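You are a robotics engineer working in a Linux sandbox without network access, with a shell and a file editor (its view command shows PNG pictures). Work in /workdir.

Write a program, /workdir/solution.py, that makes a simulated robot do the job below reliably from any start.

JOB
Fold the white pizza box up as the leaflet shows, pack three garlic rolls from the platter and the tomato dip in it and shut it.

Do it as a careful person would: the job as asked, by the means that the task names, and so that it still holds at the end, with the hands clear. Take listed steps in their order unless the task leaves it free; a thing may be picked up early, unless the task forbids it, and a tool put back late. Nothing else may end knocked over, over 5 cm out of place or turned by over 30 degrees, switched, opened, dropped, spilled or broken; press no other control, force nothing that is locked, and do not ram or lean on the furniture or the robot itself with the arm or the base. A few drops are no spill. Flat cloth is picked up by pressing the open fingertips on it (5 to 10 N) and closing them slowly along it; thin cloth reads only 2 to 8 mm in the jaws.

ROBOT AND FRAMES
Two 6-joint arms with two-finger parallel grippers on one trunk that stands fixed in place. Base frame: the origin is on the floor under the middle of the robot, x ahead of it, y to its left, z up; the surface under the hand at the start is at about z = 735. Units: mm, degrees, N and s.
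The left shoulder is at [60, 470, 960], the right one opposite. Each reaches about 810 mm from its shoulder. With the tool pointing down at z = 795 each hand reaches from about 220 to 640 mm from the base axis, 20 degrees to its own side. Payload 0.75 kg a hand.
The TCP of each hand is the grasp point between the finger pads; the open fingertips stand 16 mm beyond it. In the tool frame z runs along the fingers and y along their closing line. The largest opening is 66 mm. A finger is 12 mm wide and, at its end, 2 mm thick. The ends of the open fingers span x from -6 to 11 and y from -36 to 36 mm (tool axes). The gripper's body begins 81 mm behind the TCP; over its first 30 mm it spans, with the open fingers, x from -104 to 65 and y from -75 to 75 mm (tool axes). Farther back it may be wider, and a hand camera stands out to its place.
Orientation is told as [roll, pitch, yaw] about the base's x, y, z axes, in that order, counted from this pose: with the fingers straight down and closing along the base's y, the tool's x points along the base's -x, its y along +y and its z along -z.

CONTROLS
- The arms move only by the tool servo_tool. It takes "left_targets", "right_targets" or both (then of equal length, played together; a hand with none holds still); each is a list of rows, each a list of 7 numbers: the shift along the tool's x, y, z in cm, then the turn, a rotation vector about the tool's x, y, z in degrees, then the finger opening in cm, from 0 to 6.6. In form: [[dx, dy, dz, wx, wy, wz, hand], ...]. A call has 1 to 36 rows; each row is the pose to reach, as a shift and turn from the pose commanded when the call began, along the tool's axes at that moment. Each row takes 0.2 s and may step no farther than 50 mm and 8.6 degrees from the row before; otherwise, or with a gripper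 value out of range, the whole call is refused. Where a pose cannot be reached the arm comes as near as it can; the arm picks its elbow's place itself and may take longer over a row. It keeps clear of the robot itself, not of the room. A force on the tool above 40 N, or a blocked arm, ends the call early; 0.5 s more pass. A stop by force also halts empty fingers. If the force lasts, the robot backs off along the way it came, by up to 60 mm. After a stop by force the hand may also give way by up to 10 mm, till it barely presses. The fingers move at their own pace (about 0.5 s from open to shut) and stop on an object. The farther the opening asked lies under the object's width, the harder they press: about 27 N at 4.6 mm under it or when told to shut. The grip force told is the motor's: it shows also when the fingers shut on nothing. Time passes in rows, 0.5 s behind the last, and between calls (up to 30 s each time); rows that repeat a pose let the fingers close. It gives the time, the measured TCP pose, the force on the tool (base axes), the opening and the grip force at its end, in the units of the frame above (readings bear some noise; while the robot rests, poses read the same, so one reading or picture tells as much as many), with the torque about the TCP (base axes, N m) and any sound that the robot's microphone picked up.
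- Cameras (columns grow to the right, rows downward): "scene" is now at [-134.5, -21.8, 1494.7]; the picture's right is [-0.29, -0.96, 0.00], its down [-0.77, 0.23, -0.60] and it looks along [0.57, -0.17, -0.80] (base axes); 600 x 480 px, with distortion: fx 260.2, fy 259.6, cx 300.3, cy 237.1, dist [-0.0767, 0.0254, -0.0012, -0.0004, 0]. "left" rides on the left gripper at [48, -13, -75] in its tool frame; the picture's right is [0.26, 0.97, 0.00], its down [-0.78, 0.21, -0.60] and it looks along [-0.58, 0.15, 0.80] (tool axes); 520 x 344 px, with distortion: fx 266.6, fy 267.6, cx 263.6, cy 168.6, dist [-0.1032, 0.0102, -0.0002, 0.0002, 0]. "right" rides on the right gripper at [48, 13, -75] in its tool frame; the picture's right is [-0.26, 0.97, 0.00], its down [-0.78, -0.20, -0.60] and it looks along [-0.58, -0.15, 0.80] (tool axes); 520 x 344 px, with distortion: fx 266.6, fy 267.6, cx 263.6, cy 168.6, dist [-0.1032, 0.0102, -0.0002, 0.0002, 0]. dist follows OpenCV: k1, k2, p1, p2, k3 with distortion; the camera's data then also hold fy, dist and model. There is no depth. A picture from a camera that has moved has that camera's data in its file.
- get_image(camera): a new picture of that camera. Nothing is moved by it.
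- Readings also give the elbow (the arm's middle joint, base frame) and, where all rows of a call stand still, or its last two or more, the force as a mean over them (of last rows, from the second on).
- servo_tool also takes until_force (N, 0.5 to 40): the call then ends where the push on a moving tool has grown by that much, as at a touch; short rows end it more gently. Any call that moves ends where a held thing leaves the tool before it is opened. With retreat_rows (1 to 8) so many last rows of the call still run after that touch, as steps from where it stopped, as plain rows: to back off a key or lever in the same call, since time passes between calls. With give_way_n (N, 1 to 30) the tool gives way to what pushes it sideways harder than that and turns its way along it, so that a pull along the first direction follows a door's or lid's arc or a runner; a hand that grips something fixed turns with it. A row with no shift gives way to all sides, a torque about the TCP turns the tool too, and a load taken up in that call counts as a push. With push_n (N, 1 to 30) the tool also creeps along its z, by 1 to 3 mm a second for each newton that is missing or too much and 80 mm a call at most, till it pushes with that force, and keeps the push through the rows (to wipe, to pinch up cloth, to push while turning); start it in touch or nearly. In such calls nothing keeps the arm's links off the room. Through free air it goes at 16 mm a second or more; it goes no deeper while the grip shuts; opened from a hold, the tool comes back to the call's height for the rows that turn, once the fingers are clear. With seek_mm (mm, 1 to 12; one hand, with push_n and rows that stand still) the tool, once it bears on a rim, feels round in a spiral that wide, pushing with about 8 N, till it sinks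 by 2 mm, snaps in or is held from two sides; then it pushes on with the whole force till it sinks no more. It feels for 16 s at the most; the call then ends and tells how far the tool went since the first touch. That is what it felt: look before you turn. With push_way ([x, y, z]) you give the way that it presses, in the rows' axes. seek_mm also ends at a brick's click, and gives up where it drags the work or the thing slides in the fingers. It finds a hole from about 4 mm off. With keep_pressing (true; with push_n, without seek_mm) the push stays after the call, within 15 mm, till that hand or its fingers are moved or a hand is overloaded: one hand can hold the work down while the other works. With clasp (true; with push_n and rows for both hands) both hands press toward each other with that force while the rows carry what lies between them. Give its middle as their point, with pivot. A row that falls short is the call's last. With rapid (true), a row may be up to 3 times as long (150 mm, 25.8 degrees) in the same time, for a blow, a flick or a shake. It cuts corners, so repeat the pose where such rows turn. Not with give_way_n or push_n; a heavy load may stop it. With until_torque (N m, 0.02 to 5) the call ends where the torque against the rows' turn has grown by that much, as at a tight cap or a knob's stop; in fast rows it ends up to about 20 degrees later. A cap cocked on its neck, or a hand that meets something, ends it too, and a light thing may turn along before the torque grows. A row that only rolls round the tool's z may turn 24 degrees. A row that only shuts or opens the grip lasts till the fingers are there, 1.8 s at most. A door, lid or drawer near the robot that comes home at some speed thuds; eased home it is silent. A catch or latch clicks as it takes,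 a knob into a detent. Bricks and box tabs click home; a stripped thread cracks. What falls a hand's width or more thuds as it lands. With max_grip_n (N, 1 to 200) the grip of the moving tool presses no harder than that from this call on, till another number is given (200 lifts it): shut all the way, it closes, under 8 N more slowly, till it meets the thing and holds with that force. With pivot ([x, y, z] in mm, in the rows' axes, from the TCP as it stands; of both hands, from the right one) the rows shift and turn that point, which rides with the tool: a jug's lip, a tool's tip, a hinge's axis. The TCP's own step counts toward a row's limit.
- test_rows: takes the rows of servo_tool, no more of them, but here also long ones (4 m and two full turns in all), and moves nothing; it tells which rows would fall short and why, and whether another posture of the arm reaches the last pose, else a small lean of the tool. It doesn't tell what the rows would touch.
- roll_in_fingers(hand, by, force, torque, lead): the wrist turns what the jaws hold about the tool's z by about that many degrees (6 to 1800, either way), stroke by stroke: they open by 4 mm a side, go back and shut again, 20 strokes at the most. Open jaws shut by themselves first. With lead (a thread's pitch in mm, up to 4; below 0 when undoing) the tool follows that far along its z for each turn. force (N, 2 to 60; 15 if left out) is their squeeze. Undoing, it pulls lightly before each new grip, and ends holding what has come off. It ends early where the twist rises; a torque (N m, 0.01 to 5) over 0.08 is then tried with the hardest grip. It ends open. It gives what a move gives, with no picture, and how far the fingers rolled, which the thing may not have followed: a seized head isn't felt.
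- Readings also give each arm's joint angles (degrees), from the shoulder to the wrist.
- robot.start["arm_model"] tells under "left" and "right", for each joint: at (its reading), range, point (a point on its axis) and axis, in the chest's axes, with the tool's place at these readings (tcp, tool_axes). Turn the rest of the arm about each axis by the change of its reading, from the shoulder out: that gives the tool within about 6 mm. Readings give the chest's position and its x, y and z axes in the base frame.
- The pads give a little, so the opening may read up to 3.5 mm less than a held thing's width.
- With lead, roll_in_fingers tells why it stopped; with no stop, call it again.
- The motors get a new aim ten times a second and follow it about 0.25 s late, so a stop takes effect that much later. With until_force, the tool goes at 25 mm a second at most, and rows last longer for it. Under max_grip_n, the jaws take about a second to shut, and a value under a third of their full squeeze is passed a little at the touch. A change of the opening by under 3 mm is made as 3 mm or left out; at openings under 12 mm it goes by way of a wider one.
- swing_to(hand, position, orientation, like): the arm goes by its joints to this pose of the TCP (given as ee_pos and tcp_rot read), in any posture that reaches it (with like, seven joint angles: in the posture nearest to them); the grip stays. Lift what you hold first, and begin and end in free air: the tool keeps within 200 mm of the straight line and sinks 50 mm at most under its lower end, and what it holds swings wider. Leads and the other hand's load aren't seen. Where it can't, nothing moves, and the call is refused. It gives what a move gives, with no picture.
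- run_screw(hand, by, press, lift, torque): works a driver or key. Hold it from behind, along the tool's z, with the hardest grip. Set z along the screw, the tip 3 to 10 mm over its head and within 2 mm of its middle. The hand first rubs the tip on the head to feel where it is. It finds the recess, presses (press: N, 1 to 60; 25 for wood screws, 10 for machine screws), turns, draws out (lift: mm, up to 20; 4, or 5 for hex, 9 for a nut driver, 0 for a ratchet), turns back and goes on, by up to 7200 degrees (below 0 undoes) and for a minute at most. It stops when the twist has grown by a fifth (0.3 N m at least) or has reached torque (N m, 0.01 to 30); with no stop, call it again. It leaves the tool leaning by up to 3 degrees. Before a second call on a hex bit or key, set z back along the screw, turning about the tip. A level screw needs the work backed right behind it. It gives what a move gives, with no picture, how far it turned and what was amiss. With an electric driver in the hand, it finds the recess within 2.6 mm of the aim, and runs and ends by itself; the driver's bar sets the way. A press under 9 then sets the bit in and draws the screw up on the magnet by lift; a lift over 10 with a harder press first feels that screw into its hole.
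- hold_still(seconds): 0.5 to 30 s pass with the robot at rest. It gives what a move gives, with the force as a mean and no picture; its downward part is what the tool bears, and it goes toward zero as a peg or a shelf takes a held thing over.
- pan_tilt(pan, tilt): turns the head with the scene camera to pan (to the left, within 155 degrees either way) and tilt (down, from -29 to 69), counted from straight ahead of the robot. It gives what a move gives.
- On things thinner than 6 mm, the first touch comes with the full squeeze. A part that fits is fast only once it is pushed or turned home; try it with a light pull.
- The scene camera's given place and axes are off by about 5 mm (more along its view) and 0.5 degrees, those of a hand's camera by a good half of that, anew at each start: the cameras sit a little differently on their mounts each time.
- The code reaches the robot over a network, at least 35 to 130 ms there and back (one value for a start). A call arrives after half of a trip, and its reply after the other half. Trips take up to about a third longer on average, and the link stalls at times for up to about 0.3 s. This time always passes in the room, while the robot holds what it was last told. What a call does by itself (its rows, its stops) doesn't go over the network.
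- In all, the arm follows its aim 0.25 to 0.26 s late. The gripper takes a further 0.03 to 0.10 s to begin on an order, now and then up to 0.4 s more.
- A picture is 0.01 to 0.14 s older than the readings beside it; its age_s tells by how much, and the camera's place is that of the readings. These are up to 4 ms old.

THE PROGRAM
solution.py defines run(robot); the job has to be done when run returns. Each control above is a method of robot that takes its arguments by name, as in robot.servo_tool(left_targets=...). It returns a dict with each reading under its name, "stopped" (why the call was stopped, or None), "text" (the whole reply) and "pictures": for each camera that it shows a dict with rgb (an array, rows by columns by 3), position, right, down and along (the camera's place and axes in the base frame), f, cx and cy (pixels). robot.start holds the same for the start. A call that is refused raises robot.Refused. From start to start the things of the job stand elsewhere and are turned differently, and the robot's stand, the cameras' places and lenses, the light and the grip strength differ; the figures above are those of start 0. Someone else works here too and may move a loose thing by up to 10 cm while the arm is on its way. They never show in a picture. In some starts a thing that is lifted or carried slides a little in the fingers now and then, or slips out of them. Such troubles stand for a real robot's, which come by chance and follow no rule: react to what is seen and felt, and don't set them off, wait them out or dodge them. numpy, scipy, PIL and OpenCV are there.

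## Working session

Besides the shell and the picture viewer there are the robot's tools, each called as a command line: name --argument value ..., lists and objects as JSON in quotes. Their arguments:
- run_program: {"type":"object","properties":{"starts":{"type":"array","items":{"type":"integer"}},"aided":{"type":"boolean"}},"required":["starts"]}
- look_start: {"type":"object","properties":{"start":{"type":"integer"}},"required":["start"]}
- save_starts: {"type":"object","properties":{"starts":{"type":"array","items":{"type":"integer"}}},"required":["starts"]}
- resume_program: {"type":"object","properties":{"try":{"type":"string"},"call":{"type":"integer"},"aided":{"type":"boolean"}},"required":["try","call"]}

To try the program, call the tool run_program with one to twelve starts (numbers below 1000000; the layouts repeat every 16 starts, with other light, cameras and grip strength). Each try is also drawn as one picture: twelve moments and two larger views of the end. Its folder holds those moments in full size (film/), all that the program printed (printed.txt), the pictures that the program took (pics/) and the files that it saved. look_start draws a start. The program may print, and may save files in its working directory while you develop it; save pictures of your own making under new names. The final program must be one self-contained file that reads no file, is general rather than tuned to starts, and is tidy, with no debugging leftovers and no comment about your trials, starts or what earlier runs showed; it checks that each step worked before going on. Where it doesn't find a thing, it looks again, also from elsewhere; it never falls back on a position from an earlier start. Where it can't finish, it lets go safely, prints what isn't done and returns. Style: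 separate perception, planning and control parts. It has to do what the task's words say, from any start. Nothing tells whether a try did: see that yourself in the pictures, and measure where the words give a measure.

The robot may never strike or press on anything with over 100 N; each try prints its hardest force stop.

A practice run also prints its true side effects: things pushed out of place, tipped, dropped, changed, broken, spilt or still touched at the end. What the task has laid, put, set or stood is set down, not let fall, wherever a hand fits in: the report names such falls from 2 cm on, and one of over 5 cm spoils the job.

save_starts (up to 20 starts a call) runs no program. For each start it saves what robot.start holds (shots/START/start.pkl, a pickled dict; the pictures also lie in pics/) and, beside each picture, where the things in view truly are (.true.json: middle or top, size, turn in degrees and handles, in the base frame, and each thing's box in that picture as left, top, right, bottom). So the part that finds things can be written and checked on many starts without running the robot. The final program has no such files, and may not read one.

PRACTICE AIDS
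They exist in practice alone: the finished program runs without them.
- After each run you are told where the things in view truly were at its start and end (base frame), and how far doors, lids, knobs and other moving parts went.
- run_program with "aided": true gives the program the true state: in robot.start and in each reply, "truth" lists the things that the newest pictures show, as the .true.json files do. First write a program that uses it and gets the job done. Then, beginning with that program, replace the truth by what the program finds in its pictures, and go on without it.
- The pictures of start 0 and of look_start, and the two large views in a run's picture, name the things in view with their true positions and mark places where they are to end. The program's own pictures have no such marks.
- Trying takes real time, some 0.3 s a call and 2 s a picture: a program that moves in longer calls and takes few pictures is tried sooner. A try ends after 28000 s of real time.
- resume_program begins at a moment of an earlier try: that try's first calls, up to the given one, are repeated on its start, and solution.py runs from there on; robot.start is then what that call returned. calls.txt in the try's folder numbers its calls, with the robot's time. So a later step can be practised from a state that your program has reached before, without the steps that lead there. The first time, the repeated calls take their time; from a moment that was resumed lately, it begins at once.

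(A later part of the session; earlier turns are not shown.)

```bash
cd /workdir && cat src/a_geom.py src/b_model.py src/c_vision.py
```

```text
import numpy as np
import cv2
from scipy.spatial.transform import Rotation

# ----------------------------------------------------------------------------------------------
# Geometry (mm and degrees throughout)
# ----------------------------------------------------------------------------------------------

TABLE = 735.0
EX, EY, UP = np.eye(3)
HANDS = ("left", "right")
TOOL_DOWN = np.diag([-1.0, 1.0, -1.0])


def vec(*values):
    return np.array(values, float)


def unit(v):
    return np.asarray(v, float) / np.linalg.norm(v)


def cos_sin(angle):
    return np.cos(np.radians(angle)), np.sin(np.radians(angle))


def turn(rotation_vector):
    """Rotation matrix of a rotation vector."""
    return cv2.Rodrigues(np.radians(np.asarray(rotation_vector, float)))[0]


def turn_of(matrix):
    """Rotation vector of a rotation matrix."""
    return np.degrees(Rotation.from_matrix(matrix).as_rotvec())


def tool_axes(roll_pitch_yaw):
    return Rotation.from_euler("xyz", roll_pitch_yaw, degrees=True).as_matrix() @ TOOL_DOWN


def tool(heading, pitch=0.0):
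    """Tool axes with the hand camera facing `heading` and the fingers pitched that way."""
    return turn(UP * heading) @ turn(-EY * pitch) @ TOOL_DOWN


def wrap(angle):
    return (angle + 180.0) % 360.0 - 180.0


# ----------------------------------------------------------------------------------------------
# The box. Its frame lies on the table under the middle of the floor panel, with Y toward the
# front wall and the lid at -Y. Outlines are those of the flat blank.
# ----------------------------------------------------------------------------------------------

CARD = 3.0


class Panel:
    """A panel of the blank: it hangs on `parent` at the crease through `hinge` and runs along `out`."""

    def __init__(self, parent, hinge, out, outline):
        self.parent = parent
        self.hinge = vec(*hinge, CARD / 2)
        self.out = vec(*out, 0)
        self.axis = np.cross(self.out, UP)
        self.outline = np.array(outline, float)
        if cv2.contourArea(self.outline.astype(np.float32), oriented=True) < 0:
            self.outline = self.outline[::-1]
        self.length = ((self.outline - self.hinge[:2]) @ self.out[:2]).max()


def mirrored(half):
    return list(half) + [(-x, y) for x, y in reversed(half)]


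def make_panels():
    panels = {
        "floor": Panel(None, (0, 0), (1, 0), mirrored([(81.5, -81.5), (81.5, 81.3)])),
        "front": Panel("floor", (0, 81.3), (0, 1), mirrored([(82, 81.3), (82, 134.1)])),
        "top": Panel("front", (0, 134.1), (0, 1), mirrored([(77, 134.1), (77, 141)])),
        "inner": Panel("top", (0, 141), (0, 1), mirrored([(77, 141), (77, 193), (62, 193), (62, 196), (26, 196), (26, 193)])),
        "back": Panel("floor", (0, -81.5), (0, -1), mirrored([(80, -81.5), (80, -134.5)])),
        "lid": Panel("back", (0, -134.5), (0, -1), mirrored([(77, -134.5), (77, -287.8)])),
        "flap": Panel("lid", (0, -287.8), (0, -1), mirrored([(72, -287.8), (60, -331.5)])),
    }
    for s, side in ((1, "far"), (-1, "near")):
        panels[side + " side"] = Panel("floor", (s * 81.5, 0), (s, 0),
                                       [(s * 81.5, -78.3), (s * 135, -78.3), (s * 135, 78.3), (s * 81.5, 78.3)])
        for e, end in ((1, "front"), (-1, "back")):
            ear = [(83, 78.3), (133, 78.3), (133, 121), (124, 137), (83, 137)]
            panels[f"{side} {end} ear"] = Panel(side + " side", (s * 108, e * 78.3), (0, e), [(s * x, e * y) for x, y in ear])
        wing = [(77, -138), (92, -148), (107, -167), (118, -192), (118, -262), (77, -280)]
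        panels[side + " wing"] = Panel("lid", (s * 77, -210), (s, 0), [(s * x, y) for x, y in wing])
    return panels


PANELS = make_panels()


class Box:
    """Where the box lies and how far each crease is folded."""

    def __init__(self, x, y, yaw, angles=None):
        self.x, self.y, self.yaw = float(x), float(y), float(yaw)
        self.angles = {name: 0.0 for name in PANELS} if angles is None else dict(angles)

    def copy(self):
        return Box(self.x, self.y, self.yaw, self.angles)

    @property
    def axes(self):
        return turn(UP * self.yaw)

    def world(self, point):
        return np.asarray(point, float) @ self.axes.T + vec(self.x, self.y, TABLE)

    def local(self, point):
        return (np.asarray(point, float) - vec(self.x, self.y, TABLE)) @ self.axes

    def frames(self):
        """For each panel the rotation and shift that take its flat points to the base frame."""
        frames = {}
        for name, panel in PANELS.items():
            if panel.parent is None:
                frames[name] = self.axes, vec(self.x, self.y, TABLE)
            else:
                rotation, shift = frames[panel.parent]
                fold = turn(panel.axis * self.angles[name])
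                frames[name] = rotation @ fold, rotation @ (panel.hinge - fold @ panel.hinge) + shift
        return frames


# ----------------------------------------------------------------------------------------------
# Perception: pictures, and the box model fitted to them
# ----------------------------------------------------------------------------------------------

class View:
    """A picture with its camera. `error` is how far the camera truly lies from where it is read:
    a shift, and a turn about `pivot`."""

    def __init__(self, picture, pivot=None, error=None):
        self.rgb = np.asarray(picture["rgb"], np.float32)
        self.place = np.array(picture["position"], float)
        self.axes = np.array([picture["right"], picture["down"], picture["along"]], float).T
        self.focal = vec(picture["f"], picture.get("fy", picture["f"]))
        self.centre = vec(picture["cx"], picture["cy"])
        self.dist = np.array(picture.get("dist", [0] * 5), float)
        self.pivot = self.place if pivot is None else pivot
        self.error = np.zeros(6) if error is None else np.array(error, float)

    def camera(self, error=None):
        error = self.error if error is None else error
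        rotation = turn(error[3:])
        return self.pivot + error[:3] + rotation @ (self.place - self.pivot), rotation @ self.axes

    def project(self, points, error=None):
        place, axes = self.camera(error)
        q = (points - place) @ axes
        depth = np.maximum(q[..., 2], 1.0)
        x, y = q[..., 0] / depth, q[..., 1] / depth
        k1, k2, p1, p2, k3 = self.dist
        r2 = np.minimum(x * x + y * y, 2.5)
        gain = 1 + r2 * (k1 + r2 * (k2 + r2 * k3))
        bent = np.stack([x * gain + 2 * p1 * x * y + p2 * (r2 + 2 * x * x),
                         y * gain + p1 * (r2 + 2 * y * y) + 2 * p2 * x * y], -1)
        return np.where(q[..., 2:] > 1.0, bent * self.focal + self.centre, -1000.0)

    def rays(self, pixels):
        matrix = np.array([[self.focal[0], 0, self.centre[0]], [0, self.focal[1], self.centre[1]], [0, 0, 1]])
        flat = cv2.undistortPoints(np.asarray(pixels, float).reshape(-1, 1, 2), matrix, self.dist).reshape(-1, 2)
        return np.c_[flat, np.ones(len(flat))] @ self.camera()[1].T

    def at_height(self, pixels, height):
        place, rays = self.camera()[0], self.rays(pixels)
        return place + rays * ((height - place[2]) / np.minimum(rays[:, 2], -1e-3))[:, None]

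    def holds(self, pixels, margin=2):
        size = vec(self.rgb.shape[1], self.rgb.shape[0]) - 1
        return ((pixels >= margin) & (pixels <= size - margin)).all(-1)

    def classify(self, samples):
        """Tell card from table, given points of which a good share lies on each."""
        smooth = cv2.GaussianBlur(self.rgb, (0, 0), 0.8)
        pixels = self.project(samples)
        colours = sample(smooth, pixels[self.holds(pixels)])
        if len(colours) < 30:
            colours = smooth[::4, ::4].reshape(-1, 3)
        whiteness = colours[:, 2] - 0.5 * colours[:, 0]
        card = np.median(colours[whiteness >= 0.85 * np.percentile(whiteness, 97)], axis=0)
        self.balanced = self.rgb / card
        smooth = smooth / card
        self.grey = self.balanced.mean(2)
        self.white = 2 * self.balanced[..., 2] - self.balanced[..., 0]
        level = smooth.mean(2)
        warmth = (smooth[..., 0] - smooth[..., 2]) / (level + 0.05)
        self.kind = np.where(warmth > 0.2, -1.0, np.where(level > 0.58, 1.0, 0.0)).astype(np.float32)
        robot = cv2.morphologyEx((self.kind == 0).astype(np.uint8), cv2.MORPH_OPEN, np.ones((7, 7), np.uint8))
        self.robot = cv2.dilate(robot, np.ones((5, 5), np.uint8)).astype(np.float32)


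def sample(image, pixels, mode=cv2.INTER_LINEAR):
    """Values of an image at an array of pixels; zero outside."""
    shape = pixels.shape[:-1]
    flat = pixels.reshape(-1, 2).astype(np.float32)
    padded = np.vstack([flat, np.zeros((-len(flat) % 1024 or 1024, 2), np.float32)]).reshape(-1, 1024, 2)
    values = cv2.remap(image, padded, None, mode)
    return values.reshape(-1, *image.shape[2:])[:len(flat)].reshape(*shape, *image.shape[2:])


class Marks:
    """Points on the flat blank: along its edges, along its dark lines, and on its faces."""
    EDGE, CREASE, SLOT, FACE = range(4)

    def __init__(self):
        self.names = list(PANELS)
        rows = []
        for index, panel in enumerate(PANELS.values()):
            for a, b in zip(panel.outline, np.roll(panel.outline, -1, 0)):
                own_crease = panel.parent and abs((np.r_[(a + b) / 2, 0] - panel.hinge) @ panel.out) < 0.1
                rows += self.line(index, self.CREASE if own_crease else self.EDGE, a, b)
            low, high = panel.outline.min(0), panel.outline.max(0)
            contour = panel.outline.astype(np.float32)
            rows += [(index, self.FACE, x, y, 1, 0) for x in np.arange(low[0] + 4, high[0], 11)
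                     for y in np.arange(low[1] + 4, high[1], 11) if cv2.pointPolygonTest(contour, (x, y), True) > 3]
        for s in (-1, 1):
            rows += self.line(0, self.SLOT, vec(s * 26, 75), vec(s * 62, 75)) * 2
        rows = np.array(rows)
        self.panel, self.sort = rows[:, 0].astype(int), rows[:, 1].astype(int)
        self.point, self.along = np.c_[rows[:, 2:4], np.full(len(rows), CARD / 2)], np.c_[rows[:, 4:], np.zeros(len(rows))]

    @staticmethod
    def line(index, sort, a, b):
        length = np.linalg.norm(b - a)
        count = int((length - 2) // 4)
        return [(index, sort, *(a + (b - a) * (i + 1) / (count + 1)), *((b - a) / length)) for i in range(count)]

    def placed(self, box, chosen, lift=0.0):
        """The chosen marks in the base frame, `lift` off the middle of the card, and their panels' axes."""
        frames = box.frames()
        rotations = np.array([frames[name][0] for name in self.names])[self.panel[chosen]]
        shifts = np.array([frames[name][1] for name in self.names])[self.panel[chosen]]
        flat = self.point[chosen] + np.multiply.outer(lift, UP)
        return np.einsum("nij,nj->ni", rotations, flat) + shifts, rotations


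MARKS = Marks()
HULLS = {name: cv2.convexHull(panel.outline.astype(np.float32))[:, 0].astype(float) for name, panel in PANELS.items()}


def first_hit(box, eye, points):
    """How far along the rays from `eye` to `points` the box is met (1 at the point; inf for a miss)."""
    nearest = np.full(len(points), np.inf)
    for name, (rotation, shift) in box.frames().items():
        start, rays = (eye - shift) @ rotation, (points - eye) @ rotation
        height = CARD if start[2] > CARD / 2 else 0.0
        t = (height - start[2]) / np.where(np.abs(rays[:, 2]) < 1e-6, 1e-6, rays[:, 2])
        hit = start[:2] + t[:, None] * rays[:, :2]
        sides = np.roll(HULLS[name], -1, 0) - HULLS[name]
        offsets = hit[:, None] - HULLS[name]
        inside = (sides[:, 0] * offsets[..., 1] - sides[:, 1] * offsets[..., 0] >= 0).all(1)
        nearest = np.where(inside & (t > 0), np.minimum(nearest, t), nearest)
    return nearest


class Sight:
    """What a camera should see of the box: which marks, and what lies beside each."""

    def __init__(self, box, view):
        eye = view.camera()[0]
        everything = np.arange(len(MARKS.sort))
        points, rotations = MARKS.placed(box, everything)
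        rays = points - eye
        reach = np.linalg.norm(rays, axis=1)
        facing = -(rotations[:, :, 2] * rays).sum(1) / reach
        self.lift = np.sign(facing) * CARD / 2
        points = points + rotations[:, :, 2] * self.lift[:, None]
        along = np.einsum("nij,nj->ni", rotations, MARKS.along)
        across = np.cross(rays, along)
        across /= np.linalg.norm(across, axis=1)[:, None] + 1e-9
        across *= np.sign((across * np.cross(along, rotations[:, :, 2])).sum(1))[:, None]
        seen = (first_hit(box, eye, points) > 1 - 4 / reach) & (np.abs(facing) > 0.1)
        lines = MARKS.sort != MARKS.FACE
        self.beside = points + across * (6 + reach[:, None] * 0.008)
        clear = np.isinf(first_hit(box, eye, self.beside)) & np.isinf(first_hit(box, eye, points + across * 3.5))
        flat = np.array([abs(box.angles[name]) < 12 for name in MARKS.names])[MARKS.panel]
        self.points = points
        self.faces = seen & ~lines
        self.outline = seen & clear & lines & (MARKS.sort != MARKS.SLOT)
        self.dark = seen & ((MARKS.sort == MARKS.SLOT) | (MARKS.sort == MARKS.CREASE) & flat & (self.lift > 0) & ~clear)
        self.rim = seen & ~clear & (MARKS.sort == MARKS.EDGE) & (first_hit(box, eye, points + across * 3.5) > 1 + 14 / reach)

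    def region(self):
        """Points that should show card (+1) and table (-1)."""
        points = np.vstack([self.points[self.faces], self.beside[self.outline]])
        return points, np.r_[np.ones(self.faces.sum()), -np.ones(self.outline.sum())]


def agreement(view, points, signs):
    """How well card and table lie where they should; the last axis but one runs over the points."""
    match = sample(view.kind, view.project(points), cv2.INTER_NEAREST) * signs
    return (np.maximum(match, 0) + 3 * np.minimum(match, 0)).sum(-1)


def search_pose(box, view, reach, step, yaws):
    """The best place for the box on a grid about its present one."""
    points, signs = Sight(box, view).region()
    thin = slice(None, None, max(1, len(points) // 450))
    local, signs = box.local(points[thin]), signs[thin]
    line = np.arange(-reach, reach + 0.1, step)
    shifts = np.stack(np.meshgrid(line, line, [0.0]), -1).reshape(-1, 3)
    best = -np.inf, box
    for yaw in yaws:
        turned = Box(box.x, box.y, box.yaw + yaw, box.angles)
        scores = agreement(view, turned.world(local) + shifts[:, None], signs) - 0.02 * np.linalg.norm(shifts, axis=1) - 0.05 * abs(yaw)
        i = scores.argmax()
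        if scores[i] > best[0]:
            best = scores[i], Box(box.x + shifts[i, 0], box.y + shifts[i, 1], turned.yaw, box.angles)
    return best[1]


def edge_profiles(box, view, span):
    """Look across each visible line mark. Gives the marks, their pixels, normals, offsets and responses."""
    sight = Sight(box, view)
    chosen = np.flatnonzero(sight.outline | sight.dark | sight.rim)
    points, rotations = MARKS.placed(box, chosen, sight.lift[chosen])
    pixels = view.project(points)
    along = view.project(points + np.einsum("nij,nj->ni", rotations, MARKS.along[chosen])) - pixels
    normals = along[:, ::-1] * (1, -1) / (np.linalg.norm(along, axis=1)[:, None] + 1e-9)
    normals *= np.sign((normals * (view.project(sight.beside[chosen]) - pixels)).sum(1))[:, None]
    keep = view.holds(pixels, 5) & (sample(view.robot, pixels) == 0)
    chosen, pixels, normals = chosen[keep], pixels[keep], normals[keep]
    pad = 8
    offsets = np.arange(-2 * span - pad, 2 * span + pad + 1) / 2
    across = pixels[:, None] + offsets[:, None] * normals[:, None]
    tangent = normals[:, None, ::-1] * (1, -1)
    white, grey = (sum(sample(image, across + k * tangent) for k in (-1, 0, 1)) / 3 for image in (view.white, view.grey))

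    def shifted(profile, by):
        return profile[:, pad + by:profile.shape[1] - pad + by]

    def step(profile):
        return sum(shifted(profile, -k) - shifted(profile, k) for k in (1, 2, 3)) / 3

    line = np.minimum(shifted(grey, -pad), shifted(grey, pad)) - (shifted(grey, -1) + shifted(grey, 0) + shifted(grey, 1)) / 3
    strong = MARKS.sort[chosen] == MARKS.SLOT
    responses = np.where(sight.outline[chosen, None], step(white) / 0.25,
                         np.where(sight.dark[chosen, None], line / np.where(strong, 0.2, 0.06)[:, None], np.abs(step(grey)) / 0.12))
    usable = view.holds(across) & (sample(view.robot, across) == 0)
    responses = responses * (shifted(usable, -pad // 2) & shifted(usable, pad // 2))
    weights = np.where(sight.outline[chosen] | strong, 1.0, 0.5)
    return chosen, sight.lift[chosen], pixels, normals, offsets[pad:-pad], responses, weights


class Fit:
    """The box and the camera's error, fitted to the edges in a view. `spread` holds how uncertain the
    start values are: x, y and yaw of the box, then the six of the camera; `creases` does so for angles."""

    def __init__(self, box, view, spread, creases=None, start=None, spans=(8, 5, 3, 2, 2)):
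        creases = creases or {}
        self.view, self.names = view, list(creases)
        self.base = start or box
        prior = np.r_[box.x, box.y, box.yaw, view.error, [box.angles[name] for name in creases]]
        state = np.r_[self.base.x, self.base.y, self.base.yaw, view.error, [self.base.angles[name] for name in creases]]
        stiffness = 1 / np.r_[spread, list(creases.values())] ** 2
        normal, self.count, self.share = np.diag(stiffness), 0, 0.0
        for span in spans:
            view.error = state[3:9]
            chosen, lift, pixels, normals, offsets, responses, weights = edge_profiles(self.boxed(state), view, span)
            if len(chosen) < 10:
                break
            peak = (responses * (1 - 0.3 * (offsets / span) ** 2)).argmax(1).clip(1, len(offsets) - 2)
            a, b, c = (responses[np.arange(len(peak)), peak + k] for k in (-1, 0, 1))
            found = (b > 0.4) & (b >= a) & (b >= c)
            gaps = offsets[peak] + 0.25 * (a - c) / np.minimum(a - 2 * b + c, -1e-6) * found

            def offset_at(values):
                moved = view.project(MARKS.placed(self.boxed(values), chosen, lift)[0], values[3:9])
                return ((moved - pixels) * normals).sum(1)

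            slopes = np.array([offset_at(state + 0.05 * e) / 0.05 for e in np.eye(len(state))]).T
            change = np.zeros(len(state))
            for scale in np.geomspace(span, max(span / 6, 0.5), 5):
                misses = gaps - slopes @ change
                w = found * weights * np.minimum(b, 1) / (1 + (misses / scale) ** 2) ** 2 / (2 + span)
                normal = slopes.T @ (slopes * w[:, None]) + np.diag(stiffness)
                change = np.linalg.solve(normal, slopes.T @ (w * gaps) + stiffness * (prior - state))
            state = state + change
            good = found & (np.abs(gaps - slopes @ change) < 1.2) & (weights == 1)
            self.count, self.share = int(good.sum()), good.sum() / max((weights == 1).sum(), 1)
        view.error = state[3:9]
        self.box, self.error = self.boxed(state), state[3:9]
        self.covariance = np.linalg.inv(normal)

    def boxed(self, state):
        return Box(*state[:3], {**self.base.angles, **dict(zip(self.names, state[9:]))})


def table_grid(centre, reach, step=12):
    line = np.arange(-reach, reach + 1, step)
    return np.stack(np.meshgrid(centre[0] + line, centre[1] + line, [TABLE]), -1).reshape(-1, 3)
```

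```bash
cd /workdir && cat dev/lib.py dev/kin.py dev/dry.py mk.sh dev/vis.py dev/mont.py
```

```text
import numpy as np, pickle, cv2
from scipy.spatial.transform import Rotation as Rot
np.set_printoptions(precision=1,suppress=True,linewidth=200)
R0=np.diag([-1.0,1.0,-1.0]); UP=np.array([0,0,1.]); HANDS=('left','right')
def rpy2R(r): return Rot.from_euler('xyz',r,degrees=True).as_matrix()@R0
def R2rpy(R): return Rot.from_matrix(R@R0).as_euler('xyz',degrees=True)
def rotv(v): return Rot.from_rotvec(np.radians(v)).as_matrix()
def logR(R): return np.degrees(Rot.from_matrix(R).as_rotvec())
def V(*a): return np.array(a,float)
def unit(v): v=np.array(v,float); return v/np.linalg.norm(v)
def Rz(a): return rotv([0,0,a])
def cs(a): return np.cos(np.radians(a)),np.sin(np.radians(a))
def tool(yaw,pitch=0,roll=0): return Rz(yaw)@rotv([roll,0,0])@rotv([0,-pitch,0])@R0
def lean(yaw,lx,ly): return rotv([ly,-lx,0])@Rz(yaw)@R0
SHORT={'right side':'Sn','left side':'Sf','right front ear':'Efn','left front ear':'Eff','right back ear':'Ebn','left back ear':'Ebf','front wall':'F','wall top':'T','inner wall':'I','back wall':'B','lid':'L','right lid wing':'Wn','left lid wing':'Wf','lid flap':'P'}
def truth_state(r):
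    st={}
    for t in r.get('truth',[]):
        n=t['name']
        if n=='white pizza box': st['c']=t['centre']; st['psi']=(t['yaw']+360)%360-180; st['tilt']=t['tilt']
        elif n[16:] in SHORT: st[SHORT[n[16:]]]=t['now']
    return st
def fmt(st,only=None): return ' '.join(f'{k}={v:.0f}' if not isinstance(v,list) else '%d,%d,%d'%(v[0],v[1],v[2]-736) for k,v in st.items() if k in('c','psi','tilt') and v or abs(v)>0.9 and (only is None or k in only))
class Exp:
    """poses are given in the box frame, for a fingertip f (-1, 0, 1)"""
    def __init__(s,robot):
        s.r=robot; s.last=robot.start; s.log=[]; s.st={}; s.only=None
        s.cmd={h:[*s.meas(h),s.last[h+'_gripper_width']] for h in HANDS}
        s.fix={h:np.eye(3) for h in HANDS}; s.dz={h:2.5 for h in HANDS}
    def meas(s,h): return np.array(s.last[h+'_ee_pos'],float),rpy2R(s.last[h+'_tcp_rot'])
    def width(s,h): return s.last[h+'_gripper_width']
    def keep(s,tag,r):
        s.log.append((tag,{h:list(s.cmd[h]) for h in HANDS},r))
        if 'left_ee_pos' in r: s.last=r
        for l in r['text'].split('\n'):
            if 'out of reach' in l: print('   !!',tag,l[:5],l[55:130])
        if r.get('stopped'):
            print('   STOP',tag,r['stopped'][:90])
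            if 'measured one' in r['stopped']:
                for h in HANDS:
                    if h+' hand' in r['stopped']: s.cmd[h][:2]=s.meas(h)
        if r.get('sound'): print('   SOUND',tag,r['sound'])
        s.st.update(truth_state(r)); return r
    def frame(s): s.B=(Rz(s.st['psi']),V(*s.st['c'][:2],735))
    def look(s,tag='',cam='scene'):
        s.keep('pic',s.r.get_image(camera=cam)); s.frame(); print(tag,'|',fmt(s.st))
    def sync(s,h): s.cmd[h][0]=s.meas(h)[0]
    def W(s,h,p,R,g,f=0,gg=None):
        Rw=s.fix[h]@s.B[0]@R
        return (s.B[0]@V(*p)+s.B[1]+UP*s.dz[h]-Rw@V(2,f*(g if gg is None else gg)/2,16),Rw,g)
    def tip(s,h,f=0):
        p,R=s.meas(h); B=(Rz(s.st['psi']),V(*s.st['c'][:2],735))
        return B[0].T@(p+R@V(2,f*s.width(h)/2,16)-B[1]-UP*s.dz[h])
    def interp(s,h,way,step,astep):
        p0,Ra,g0=s.cmd[h]; out=[]
        for p,R,g in way:
            p=p0 if p is None else V(*p); R=Ra if R is None else R; g=g0 if g is None else g
            rv=logR(Ra.T@R); n=max(1,int(np.ceil(max(np.linalg.norm(p-p0)/step,np.linalg.norm(rv)/astep)-1e-6)))
            out+=[(p0+(p-p0)*i/n,Ra@rotv(rv*i/n),g) for i in range(1,n+1)]; p0,Ra,g0=p,R,g
        return out
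    def go(s,step=25,astep=6,hold=0,tag='go',down=None,left=None,right=None,**opts):
        paths={h:s.interp(h,w,step,astep) for h,w in (('left',left),('right',right)) if w}
        n=max(map(len,paths.values()))+hold
        for p in paths.values(): p+=[p[-1]]*(n-len(p))
        for i in range(0,n,36):
            kw=dict(opts)
            for h,path in paths.items():
                p0,Rc,_=s.cmd[h]
                kw[h+'_targets']=[[float(x) for x in(*(Rc.T@(p-p0)/10),*logR(Rc.T@R),min(max(g,0),66)/10)] for p,R,g in path[i:i+36]]
                if down: kw.update(push_n=down,push_way=[float(x) for x in -Rc.T@UP])
            r=s.r.servo_tool(**kw)
            for h,path in paths.items(): s.cmd[h]=list(path[i:i+36][-1])
            s.keep(tag,r)
            if r['stopped']: break
        return r
    def run(s,h,way,**k): return s.go(**{h:way},**k)
    def mv(s,h,pts,R,g,f=0,**k):
        Rs=R if isinstance(R,list) else [R]*len(pts)
        return s.run(h,[s.W(h,p,Q,g,f) for p,Q in zip(pts,Rs)],**k)
    def hover(s,h,p,R,g,f=0,via=40):
        s.mv(h,[V(*p)+UP*via],R,g,f); s.sync(h); s.mv(h,[p],R,g,f,step=15); s.sync(h); s.mv(h,[p],R,g,f)
    def rise(s,h,dz=60,g=None):
        s.run(h,[(s.cmd[h][0]+UP*dz,None,g)]); s.sync(h)
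    def grip(s,h,g,N,hold=4): return s.run(h,[(None,None,g)],hold=hold,max_grip_n=N)
    def say(s,tag,h,f=0):
        B=s.B[0].T; r=s.last
        print(tag,s.tip(h,f).round().astype(int),'F',(B@r[h+'_force']).round().astype(int),'T',(B@r[h+'_wrist_torque']).round(2).tolist(),'g',r[h+'_gripper_width'],r[h+'_grip_force'],fmt(s.st,s.only))
    def save(s): pickle.dump(s.log,open('out.pkl','wb'))
def stroke(c,h,hinge,u,Rb,reach,angs,first=False,P=25,close=None):
    """one ratchet stroke; the outer finger starts at `reach` from the hinge"""
    c.frame(); f=int(np.sign(Rb[:,1]@u)); inward=-c.B[0]@u; axis=c.B[0]@np.cross(u,UP); p=hinge+u*reach
    c.mv(h,[p+UP*14],Rb,66,f); c.sync(h); c.mv(h,[p+UP*12],Rb,66,f); c.sync(h); c.mv(h,[p+UP*2],Rb,66,f,step=5)
    def roll(da,drag,P,astep):
        p0,Ra,g0=c.cmd[h]; off=Ra@V(2,-f*c.width(h)/2,16); n=int(abs(da)/5)+1
        c.run(h,[(p0+off+inward*drag*t-rotv(axis*da*t)@off,rotv(axis*da*t)@Ra,g0) for t in np.arange(1,n+1)/n],down=P,astep=astep,step=4)
    c.run(h,[(None,None,66)],hold=4,down=P); c.say('down',h,-f); at=0
    if first: c.grip(h,20,7); roll(3,10,P,1.5); c.grip(h,20,15); at=3
    else: c.grip(h,20,11)
    for a in angs:
        roll(a-at,(a-at)*(1 if first else .1),P,1.5 if first else 3); at=a; c.say(a,h,-f)
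        if c.last[h+'_grip_force']<2: break
    if close:
        p0,Ra,_=c.cmd[h]; g0=c.width(h)
        for g in close:
            c.run(h,[(p0-Ra@V(0,f*(g0-g)/2,0),None,g)],hold=3,down=P,max_grip_n=16); c.say('close',h,-f)
    p0,Ra,_=c.cmd[h]; c.run(h,[(p0+Ra@V(0,f*(66-c.width(h))*.45,0),None,66)],hold=1)
    roll(-at,-5-(25 if first else 0),8,6); c.rise(h,28); c.say('set',h,-f)
def fold_side(c,h,sx):
    k='Sf' if sx>0 else 'Sn'; c.only=(k,); hinge=V(81.5*sx,0,0); u=V(sx,0,0); Rb=tool(-90,0,-3)
    c.frame(); c.mv(h,[hinge+u*57+UP*80],Rb,66,sx); c.sync(h)
    for i in range(6):
        a=c.st[k]
        if a>78: break
        stroke(c,h,hinge,u,Rb,53.5*cs(a)[0]+(4 if a<3 else 6),(10,16,20,24,28) if a<3 else (30,55) if a<55 else (25,48),first=a<3,close=(35,25,15) if a>=55 else None)
    c.rise(h,80); c.look()
def hold_lid(c,Y=-235,P=25):
    h='right'; R=tool(70-c.st['psi'],30); c.hover(h,V(0,Y,15),R,0,via=60); c.mv(h,[V(0,Y,3)],R,0,step=5)
    c.run(h,[(None,None,0)],hold=6,down=P,keep_pressing=True); c.say('hold',h)
def fold_ear(c,h,sx,sy,R,top=160,z=25):
    k='E'+'bf'[sy>0]+'nf'[sx>0]; c.only=(k,'Sf' if sx>0 else 'Sn'); c.frame()
    def at(a,r=35): k,s=cs(a); return V(81.5*sx,78.3*sy,z)+r*V(-sx*s,sy*k,0)+14*V(sx*k,sy*s,0)
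    p=at(0)+V(sx*22,0,0); c.mv(h,[p+UP*60],R,0); c.sync(h); c.mv(h,[p],R,0); c.sync(h)
    for a0,a1 in((0,90),(90,140),(140,top)):
        c.mv(h,[at(a) for a in np.arange(a0,a1+1,10)],R,0,step=8); c.say(a1,h)
    c.mv(h,[at(a) for a in (130,100,80)],R,0); c.rise(h,60); c.say('set',h)
import numpy as np
from scipy.spatial.transform import Rotation as Rot
class Kin:
    J=[0,1,3,4,5,6]
    def __init__(s,m,chest=(0,0,960)):
        s.at=np.array(m['at'])[s.J]; s.rng=np.array(m['range'])[s.J]
        s.pt=np.array(m['point'])[s.J]+chest; a=np.array(m['axis'])[s.J]; s.ax=a/np.linalg.norm(a,axis=1)[:,None]
        s.p=np.array(m['tcp'])+chest; s.R=Rot.from_matrix(np.array(m['tool_axes']).T).as_matrix()
    def fk(s,q,full=False):
        R=np.eye(3); t=np.zeros(3); P=[];A=[]
        Rs=Rot.from_rotvec(s.ax*np.radians(q-s.at)[:,None]).as_matrix()
        for i in range(6):
            P.append(R@s.pt[i]+t); A.append(R@s.ax[i])
            t=t+R@(s.pt[i]-Rs[i]@s.pt[i]); R=R@Rs[i]
        p=R@s.p+t
        if full: return p,R@s.R,np.array(P),np.array(A)
        return p,R@s.R
    def jac(s,q):
        p,R,P,A=s.fk(q,True)
        return p,R,np.r_[np.cross(A,p-P).T,A.T]
    def ik(s,p,R,q0,it=60):
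        q=np.array(q0,float); W=np.array([1,1,1,200,200,200.])
        for i in range(it):
            pc,Rc,J=s.jac(q); e=np.r_[p-pc,Rot.from_matrix(R@Rc.T).as_rotvec()]*W
            if np.linalg.norm(e)<0.05: break
            J=J*W[:,None]; dq=np.linalg.solve(J.T@J+25*np.eye(6),J.T@e); dq*=min(1,0.4/np.abs(dq).max())
            q=np.clip(q+np.degrees(dq),s.rng[:,0],s.rng[:,1])
        return q,np.linalg.norm(e)
import sys,json,runpy; sys.path.insert(0,'dev')
from lib import *; from kin import Kin
BOXES=[((-35,-75,-110),(35,75,-81)),((-125,-21,-150),(-60,21,-92)),((-60,-30,-200),(35,30,-110)),((40,-22,-98),(65,22,-72)),((-25,-50,-81),(25,50,-45))]
def cloud(b,n=4):
    g=np.stack(np.meshgrid(*[np.linspace(b[0][i],b[1][i],n) for i in range(3)]),-1).reshape(-1,3); return g
PTS=np.vstack([cloud(b,5) for b in BOXES[:4]])
def sdf(P,b):
    c=(V(*b[0])+b[1])/2; e=(V(*b[1])-b[0])/2; q=np.abs(P-c)-e
def body(K,q):
    p,R,P,A=K.fk(q,True); return p,R,PTS@R.T+p,P[2]+np.linspace(0,1,8)[:,None]*(P[4]-P[2])
def gap(a,b):
    d=[]
    for x,y in((a,b),(b,a)):
        L=(x[2]-y[0])@y[1]; F=(x[3]-y[0])@y[1]
        d+=[min(sdf(L,bx).min(),sdf(F,bx).min()-35) for bx in BOXES]
    return min(min(d),np.linalg.norm(a[3][:,None]-b[3],axis=2).min()-70)
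class Fake:
    class Refused(Exception): pass
    def __init__(s,n,start=None):
        s.start=start or pickle.load(open(f'shots/{n}/start.pkl','rb'))
        st0=pickle.load(open(f'shots/{n}/start.pkl','rb')); s.pics=st0['pictures']
        s.tr=s.start.get('truth') or json.load(open(f'shots/{n}/pics/000_scene.true.json'))['things']; s.start['truth']=s.tr
        s.K={h:Kin(st0['arm_model'][h]) for h in HANDS}; s.q={h:np.delete(s.start[h+'_joint angles'],2) for h in s.K}
        s.c={h:[np.array(s.start[h+'_ee_pos']),rpy2R(s.start[h+'_tcp_rot']),66] for h in s.K}; s.n=0
    def rep(s):
        r=dict(s.start); r['pictures']={}; r['text']=''; r['stopped']=None; r['sound']=None
        for h in s.K:
            r[h+'_ee_pos']=list(s.c[h][0]); r[h+'_tcp_rot']=list(R2rpy(s.c[h][1])); r[h+'_gripper_width']=max(s.c[h][2],s.fakeg(h)); r[h+'_joint angles']=list(np.insert(s.q[h],2,0)); r[h+'_grip_force']=10
        return r
    def fakeg(s,h): return 45 if s.c[h][2] in(1,20) else 0
    def servo_tool(s,left_targets=None,right_targets=None,**k):
        s.n+=1; T={h:r for h,r in (('left',left_targets),('right',right_targets)) if r}; c0={h:list(s.c[h]) for h in T}; W={}
        def note(k,v): W[k]=min(W.get(k,999),v)
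        for i in range(len(next(iter(T.values())))):
            for h,rows in T.items():
                r=rows[i]; p=c0[h][0]+c0[h][1]@V(*r[:3])*10; R=c0[h][1]@rotv(r[3:6]); s.q[h],e=s.K[h].ik(p,R,s.q[h]); s.c[h]=[p,R,r[6]*10]
                note(h+' ik',16-e*8); note(h+' sing',abs(s.q[h][4])+5); note(h+' elbow',s.q[h][2]-8)
            if i%2==0 or i==len(rows)-1:
                b={h:body(s.K[h],s.q[h]) for h in HANDS}; note('hands',gap(b['left'],b['right']))
                for h in T: note(h+' table',b[h][2][:,2].min()-735+5); note(h+' platform',sdf(b[h][2],((-500,-900,0),(180,900,833))).min())
        bad={k:round(v) for k,v in W.items() if v<15}
        if bad:
            import traceback; fr=[f for f in traceback.extract_stack() if f.filename=='solution.py' and f.name not in('go','run','mv','<module>')]
            print('  !!',s.n,[(f.name,f.lineno) for f in fr][-2:],bad,file=sys.stderr)
        return s.rep()
    def swing_to(s,hand,position,orientation,**k):
        s.c[hand][:2]=np.array(position),rpy2R(orientation); s.q[hand],e=s.K[hand].ik(*s.c[hand][:2],s.q[hand])
        if e>1: print('  !! swing',hand,e,file=sys.stderr)
        return s.rep()
    def get_image(s,camera): return dict(stopped=None,text='',truth=s.tr,pictures={camera:s.pics[camera]})
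    def hold_still(s,seconds): return s.rep()
    def pan_tilt(s,**k): return s.rep()
if __name__=='__main__':
    import os,io,contextlib,glob
    a=sys.argv[1]
    if ':' in a:
        d=glob.glob('runs/'+a.split(':')[0]+'*')[0]; log=pickle.load(open(d+'/out.pkl','rb')); st=dict([r for _,_,r in log if 'left_ee_pos' in r][-1]); st['truth']=log[-1][2]['truth']
        f=Fake(int(d.split('start')[1])%16,st)
    else: f=Fake(int(a))
    g=runpy.run_path('solution.py'); os.chdir('tmp')
    with contextlib.redirect_stdout(io.StringIO()): g['run'](f)
    print('dry ok',f.n,'calls')
s=$1; shift; cat dev/lib.py $(for x in "$@"; do echo dev/$x.py; done) > solution.py; python3 dev/dry.py $s
import sys,pickle,json,glob,time
for f in ('a_geom','b_model','c_vision'): exec(compile(open(f'src/{f}.py').read(),f,'exec'))
from PIL import Image
np.set_printoptions(precision=1,suppress=True,linewidth=200)
def draw(view,box,s=1.5,txt='',crop=None):
    im=(255*(view.rgb/255)**.75).astype(np.uint8); im=cv2.resize(im,None,fx=s,fy=s,interpolation=cv2.INTER_CUBIC)
    if box is not None:
        S=Sight(box,view); uv=(view.project(S.points)+.5)*s-.5
        for m,c in((S.outline,(255,0,0)),(S.dark,(0,200,0)),(S.rim,(0,80,255))):
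            for u,v in uv[m]:
                if abs(u)<5000 and abs(v)<5000: cv2.circle(im,(int(u*16),int(v*16)),14,c,-1,cv2.LINE_AA,4)
    if crop: im=np.ascontiguousarray(im[int(crop[1]*s):int(crop[3]*s),int(crop[0]*s):int(crop[2]*s)])
    cv2.putText(im,txt,(3,14),0,.5,(255,255,0)); return im
def sheet(ims,n,name='tmp/a.jpg'):
    H=max(i.shape[0] for i in ims); W=max(i.shape[1] for i in ims); ims=[np.pad(i,((0,H-i.shape[0]),(0,W-i.shape[1]),(0,0))) for i in ims]
    while len(ims)%n: ims.append(ims[0]*0)
    Image.fromarray(np.vstack([np.hstack(ims[i:i+n]) for i in range(0,len(ims),n)])).save(name,quality=88)
TRUE={'right side':'near side','left side':'far side','right front ear':'near front ear','left front ear':'far front ear','right back ear':'near back ear','left back ear':'far back ear','front wall':'front','wall top':'top','inner wall':'inner','back wall':'back','lid':'lid','right lid wing':'near wing','left lid wing':'far wing','lid flap':'flap'}
def true_box(things,old=None):
    b=old.copy() if old else Box(0,0,0)
    for t in things:
        if t['name']=='white pizza box': b.x,b.y,b.yaw=*t['centre'][:2],wrap(t['yaw']+180)
        elif t['name'][16:] in TRUE: b.angles[TRUE[t['name'][16:]]]=t['now']
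    return b
import sys,glob,numpy as np
from PIL import Image
# mont.py run cam [crop x0,y0,x1,y1] [scale] [cols] [slice]
d=sorted(glob.glob('runs/'+sys.argv[1]+'*'))[-1]; cam=sys.argv[2]
crop=eval(sys.argv[3]) if len(sys.argv)>3 else None; s=float(sys.argv[4]) if len(sys.argv)>4 else 1; n=int(sys.argv[5]) if len(sys.argv)>5 else 3
f=sorted(glob.glob(d+'/film/*.png')) if cam=='film' else sorted(glob.glob(d+f'/pics/*_{cam}.png'))
if len(sys.argv)>6: f=eval('f['+sys.argv[6]+']') if ':' in sys.argv[6] else [f[i] for i in eval(sys.argv[6]+',')]
ims=[]
for x in f:
    im=Image.open(x).convert('RGB')
    if 'left' in x or 'right' in x: im=im.rotate(180)
    if crop: im=im.crop(crop)
    im=im.resize((int(im.width*s),int(im.height*s)),Image.LANCZOS); a=np.array(im); a=(255*(a/255)**0.75).astype(np.uint8)
    import cv2; cv2.putText(a,x.split('/')[-1][:-4],(3,12),0,.45,(255,255,0)); ims.append(a)
while len(ims)%n: ims.append(ims[0]*0)
Image.fromarray(np.vstack([np.hstack(ims[i:i+n]) for i in range(0,len(ims),n)])).save('tmp/a.jpg',quality=88)
```

```bash
cd /workdir && ls tmp pics start0/pics && python3 -c "
import json
d=json.load(open('shots/0/pics/000_scene.true.json'))
for t in d['things']: print(json.dumps(t)[:420])
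"; cat runs/021_start4/printed.txt | tail -20; nproc
```

```text
pics:

start0/pics:
000_left.json
000_left.png
000_right.json
000_right.png
000_scene.json
000_scene.png

tmp:
a.jpg
m0.png
m1.png
m2.png
m3.png
out.pkl
{"name": "white pizza box", "centre": [453.0, 157.0, 736.0], "size": [163.0, 163.0, 3.0], "yaw": -179.0, "tilt": 0, "foot_top_z": [735.0, 738.0], "box": [181, 224, 232, 272]}
{"name": "garlic roll", "centre": [451.0, -365.0, 760.0], "size": [48.0, 47.0, 27.0], "yaw": -172.0, "tilt": 0, "foot_top_z": [747.0, 774.0], "box": [336, 206, 349, 217]}
{"name": "white pizza box inside", "top": [453.0, 155.0, 738.0], "size": [136.0, 126.0], "yaw": -179.0}
{"name": "garlic roll", "centre": [519.0, -407.0, 760.0], "size": [48.0, 47.0, 27.0], "yaw": -132.0, "tilt": 0, "foot_top_z": [747.0, 774.0], "box": [340, 192, 353, 203]}
{"name": "garlic roll", "centre": [384.0, -322.0, 760.0], "size": [48.0, 47.0, 27.0], "yaw": 148.0, "tilt": 0, "foot_top_z": [747.0, 774.0], "box": [333, 221, 346, 234]}
{"name": "tomato dip", "centre": [587.0, -450.0, 760.0], "size": [45.0, 45.0, 26.0], "yaw": -122.0, "tilt": 0, "foot_top_z": [747.0, 773.0], "box": [345, 178, 355, 189]}
{"name": "white pizza box right back ear", "centre": [346.0, 48.0, 736.0], "handles": [[351.0, 26.0, 736.0]], "moves": "turns", "axis": [-1.0, -0.01, 0.0], "pivot": [345.0, 78.0, 736.0], "now": 0.0, "shut_open": [90.0, 0.0], "box": [231, 256, 250, 272]}
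{"name": "platter", "centre": [485.0, -386.0, 741.0], "size": [100.0, 330.0, 12.0], "yaw": -122.0, "tilt": 0, "foot_top_z": [735.0, 747.0], "box": [323, 178, 362, 243]}
{"name": "white pizza box right lid wing", "centre": [358.0, -59.0, 736.0], "handles": [[342.0, -71.0, 736.0]], "moves": "turns", "axis": [-0.01, 1.0, 0.0], "pivot": [378.0, -55.0, 736.0], "now": 0.0, "shut_open": [90.0, 0.0], "box": [248, 244, 287, 261]}
{"name": "white pizza box right side", "centre": [345.0, 156.0, 736.0], "moves": "turns", "axis": [-0.01, 1.0, 0.0], "pivot": [372.0, 156.0, 736.0], "now": -0.0, "shut_open": [90.0, 0.0], "box": [184, 259, 234, 286]}
{"name": "white pizza box back wall", "centre": [454.0, 49.0, 736.0], "moves": "turns", "axis": [-1.0, -0.01, 0.0], "pivot": [454.0, 75.0, 736.0], "now": -0.0, "shut_open": [90.0, 0.0], "box": [226, 221, 247, 260]}
{"name": "white pizza box lid", "centre": [455.0, -54.0, 736.0], "moves": "turns", "axis": [-1.0, -0.01, 0.0], "pivot": [455.0, 22.0, 736.0], "now": 0.0, "shut_open": [90.0, 0.0], "box": [239, 213, 289, 255]}
{"name": "white pizza box lid flap", "centre": [456.0, -153.0, 736.0], "handles": [[456.0, -168.0, 736.0]], "moves": "turns", "axis": [-1.0, -0.01, 0.0], "pivot": [456.0, -131.0, 736.0], "now": 0.0, "shut_open": [90.0, 0.0], "box": [278, 214, 299, 242]}
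{"name": "white pizza box right front ear", "centre": [344.0, 263.0, 736.0], "handles": [[348.0, 286.0, 736.0]], "moves": "turns", "axis": [1.0, 0.01, 0.0], "pivot": [344.0, 234.0, 736.0], "now": -0.0, "shut_open": [90.0, 0.0], "box": [166, 272, 185, 288]}
{"name": "white pizza box left back ear", "centre": [562.0, 50.0, 736.0], "handles": [[552.0, 28.0, 736.0]], "moves": "turns", "axis": [-1.0, -0.01, 0.0], "pivot": [563.0, 80.0, 736.0], "now": 0.0, "shut_open": [90.0, 0.0], "box": [223, 213, 240, 224]}
{"name": "white pizza box left lid wing", "centre": [553.0, -57.0, 736.0], "handles": [[570.0, -69.0, 736.0]], "moves": "turns", "axis": [0.01, -1.0, 0.0], "pivot": [532.0, -54.0, 736.0], "now": 0.0, "shut_open": [90.0, 0.0], "box": [241, 206, 277, 221]}
 | 407,173,0 psi=2
2
```

View /workdir/start0/pics/000_scene.png

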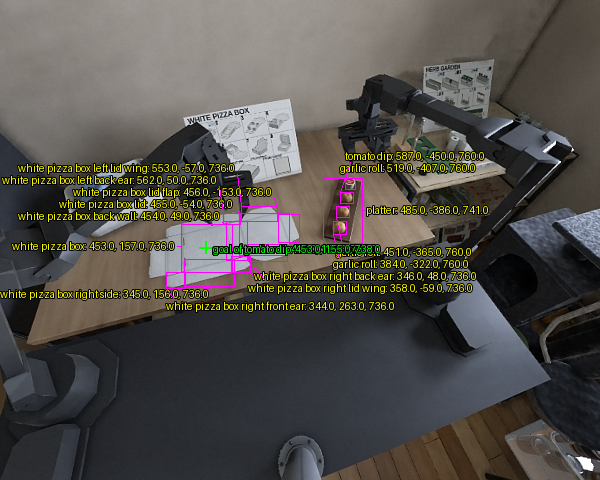

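```bash
cd /workdir && cat dev/fitk.py; python3 dev/fitk.py 2>&1 | tail -20; python3 -c "
import pickle
s=pickle.load(open('shots/4/start.pkl','rb')); print(s.keys()); print(s['arm_model']['left'])
log=pickle.load(open('runs/020_start4/out.pkl','rb'))
for t,c,r in log[6:9]: print(t, r['text'][:900]); print('--')
"; ls runs/021_start4/pics runs/021_start12/pics | head -30
```

```text
import sys; sys.path.insert(0,'dev')
from lib import *; from kin import Kin
np.set_printoptions(precision=2,suppress=True,linewidth=200)
for run in sys.argv[1:]:
  L=pickle.load(open(f'runs/{run}/out.pkl','rb')); d=L[-1][2]
  for h in HANDS:
    D=[]; K=Kin(d['arm_model'][h]); prev=None; qp=None
    for tag,cmd,r in L[1:-1]:
        if h+'_ee_pos' not in r or r['stopped']: continue
        if prev is not None and np.allclose(prev,cmd[h][0]): continue
        prev=cmd[h][0]
        q=np.array(r[h+'_joint angles'])[Kin.J]
        q,_=K.ik(np.array(r[h+'_ee_pos']),rpy2R(r[h+'_tcp_rot']),q)
        qc,e=K.ik(cmd[h][0],cmd[h][1],q)
        if e>1: continue
        p,R,J=K.jac(q); _,_,P,A=K.fk(q,True)
        tau=J.T@np.r_[np.array(r[h+'_force'])/1000,r[h+'_wrist_torque']]
        g=[np.array([A[i]@np.cross(X-P[i],[0,0,-1e-3]) if i<=k else 0 for i in range(6)]) for X,k in ((P[2],1),(P[4],3),(p,5))]
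        if qp is not None:
            D.append((q-qc,tau,np.array(g),np.clip((qc-qp)/1.0,-1,1)))
            if run==sys.argv[1] and h=='left': print(tag[:2],q-qc,tau,np.sign(qc-qp).astype(int),np.array(g)[2,[1,2,4]])
        qp=qc
    dq,tau,g,sg=[np.array([d[k] for d in D]) for k in range(4)]
    print(run,h,len(D))
    for i in range(6):
        cols={0:[],1:[1,2],2:[2],3:[2],4:[2],5:[]}[i]
        A=np.c_[tau[:,i],sg[:,i],g[:,cols,i]]; x=np.linalg.lstsq(A,dq[:,i],rcond=1e-4)[0]
        print(' ',i,x,'res %.2f sd %.2f'%(np.std(A@x-dq[:,i]),dq[:,i].std()))
dict_keys(['stopped', 'text', 'time', 'left_ee_pos', 'left_tcp_rot', 'left_force', 'left_wrist_torque', 'left_gripper_width', 'left_grip_force', 'left_joint angles', 'left_elbow', 'right_ee_pos', 'right_tcp_rot', 'right_force', 'right_wrist_torque', 'right_gripper_width', 'right_grip_force', 'right_joint angles', 'right_elbow', 'chest position', 'chest axes', 'head pan, tilt', 'pictures', 'arm_model'])
{'at': [56.48, 38.41, 0.0, 45.95, 0.06, 97.0, 56.01], 'range': [[-175.0, 175.0], [-104.0, 70.0], [0.0, 0.0], [2.0, 178.0], [-175.0, 175.0], [-105.0, 126.0], [-175.0, 175.0]], 'point': [[60.0, 470.0, -48.1], [60.0, 470.0, 0.0], [60.0, 470.0, 0.0], [188.7, 275.7, 198.1], [298.6, 109.8, 217.7], [353.6, 26.8, 227.5], [352.1, 28.8, 122.8]], 'axis': [[0.0, 0.0, -1.0], [0.8337, 0.5523, 0.0], [0.0, 0.0, 0.0], [0.8337, 0.5523, 0.0], [-0.5496, 0.8296, -0.0983], [0.8337, 0.5522, -0.001], [0.014, -0.0192, 0.9997]], 'slides': [False, False, False, False, False, False, False], 'tcp': [350.9, 30.6, 27.9], 'tool_axes': [[-0.9999, 0.0074, 0.0133], [0.0076, 0.9998, 0.0191], [-0.0132, 0.0192, -0.9997]]}
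go time: 11.0
left_ee_pos: [514.9, 175.6, 752.6]
left_tcp_rot: [-2.9, -0.8, -87.7]
left_force: [-19.8, 13.0, 27.4]
left_mean force: [-10.78, 6.21, 15.75]
left_wrist_torque: [0.18, -0.65, 0.31]
left_gripper_width: 63.2
left_grip_force: 0.0
left_joint angles: [32.1, 54.8, 0.0, 61.4, 2.4, 65.8, -56.7]
left_elbow: [297.0, 322.0, 1084.0]
right_ee_pos: [353.0, -272.5, 1034.4]
right_tcp_rot: [-0.7, 1.0, 0.0]
right_force: [0.1, -0.2, 0.1]
right_mean force: [-0.06, 0.08, 0.09]
right_wrist_torque: [-0.04, -0.02, 0.03]
right_gripper_width: 66.1
right_grip_force: 0.0
right_joint angles: [34.0, -0.2, 0.0, 95.2, 0.0, 86.3, 33.9]
right_elbow: [108.9, -437.0, 1259.9]
left joints allow a turn about the tool's z of: [110.0, -230.0]
chest position: [-0.9, 0.1, 960.0]
chest axes: [[1.0, 0.0, 0.0009], [0.0, 1.0, -0.0001], [-0.0009, 0.0001, 1.0]]
head pan, tilt: [8.7, 61.7]
--
go time: 17.4
left_ee_pos: [520.2, 175.4, 752.7]
left_tcp_rot: [-2.2, -1.5, -87.8]
left_force: [-4.9, 4.5, 22.2]
left_mean force: [-7.34, 5.17, 22.94]
left_wrist_torque: [0.11, 0.72, -0.08]
left_gripper_width: 50.8
left_grip_force: 7.0
left_joint angles: [31.7, 55.0, 0.0, 60.9, 2.6, 65.2, -57.3]
left_elbow: [298.1, 323.0, 1082.9]
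right_ee_pos: [353.0, -272.5, 1034.5]
right_tcp_rot: [-0.7, 1.0, 0.0]
right_force: [-0.3, -0.4, 0.1]
right_mean force: [0.05, -0.14, -0.26]
right_wrist_torque: [-0.02, 0.0, 0.0]
right_gripper_width: 66.1
right_grip_force: 0.1
right_joint angles: [34.0, -0.2, 0.0, 95.1, 0.0, 86.3, 33.9]
right_elbow: [108.9, -437.0, 1259.9]
left joints allow a turn about the tool's z of: [110.0, -230.0]
chest position: [-0.5, 0.0, 960.0]
chest axes: [[1.0, 0.0, 0.0005], [0.0, 1.0, 0.0], [-0.0005, 0.0, 1.0]]
head pan, tilt: [8.7, 61.7]
--
go time: 18.7
left_ee_pos: [519.0, 175.9, 755.0]
left_tcp_rot: [1.9, -2.3, -87.7]
left_force: [0.5, 1.5, 22.4]
left_wrist_torque: [0.09, 0.79, -0.17]
left_gripper_width: 50.5
left_grip_force: 7.2
left_joint angles: [32.4, 51.7, 0.0, 67.1, 0.8, 58.3, -55.8]
left_elbow: [290.1, 324.2, 1099.1]
right_ee_pos: [352.9, -272.5, 1034.5]
right_tcp_rot: [-0.7, 1.0, 0.0]
right_force: [0.1, 0.4, -0.2]
right_wrist_torque: [0.02, -0.04, 0.01]
right_gripper_width: 66.1
right_grip_force: 0.0
right_joint angles: [34.0, -0.2, 0.0, 95.1, 0.0, 86.3, 33.9]
right_elbow: [108.9, -437.0, 1259.9]
left joints allow a turn about the tool's z of: [120.0, -230.0]
chest position: [-0.5, -0.1, 960.0]
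chest axes: [[1.0, 0.0, 0.0004], [0.0, 1.0, 0.0001], [-0.0004, -0.0001, 1.0]]
head pan, tilt: [8.7, 61.7]
--
runs/021_start12/pics:
000_left.json
000_left.png
000_right.json
000_right.png
000_scene.json
000_scene.png
024_scene.json
024_scene.png

runs/021_start4/pics:
000_left.json
000_left.png
000_right.json
000_right.png
000_scene.json
000_scene.png
025_scene.json
025_scene.png
```

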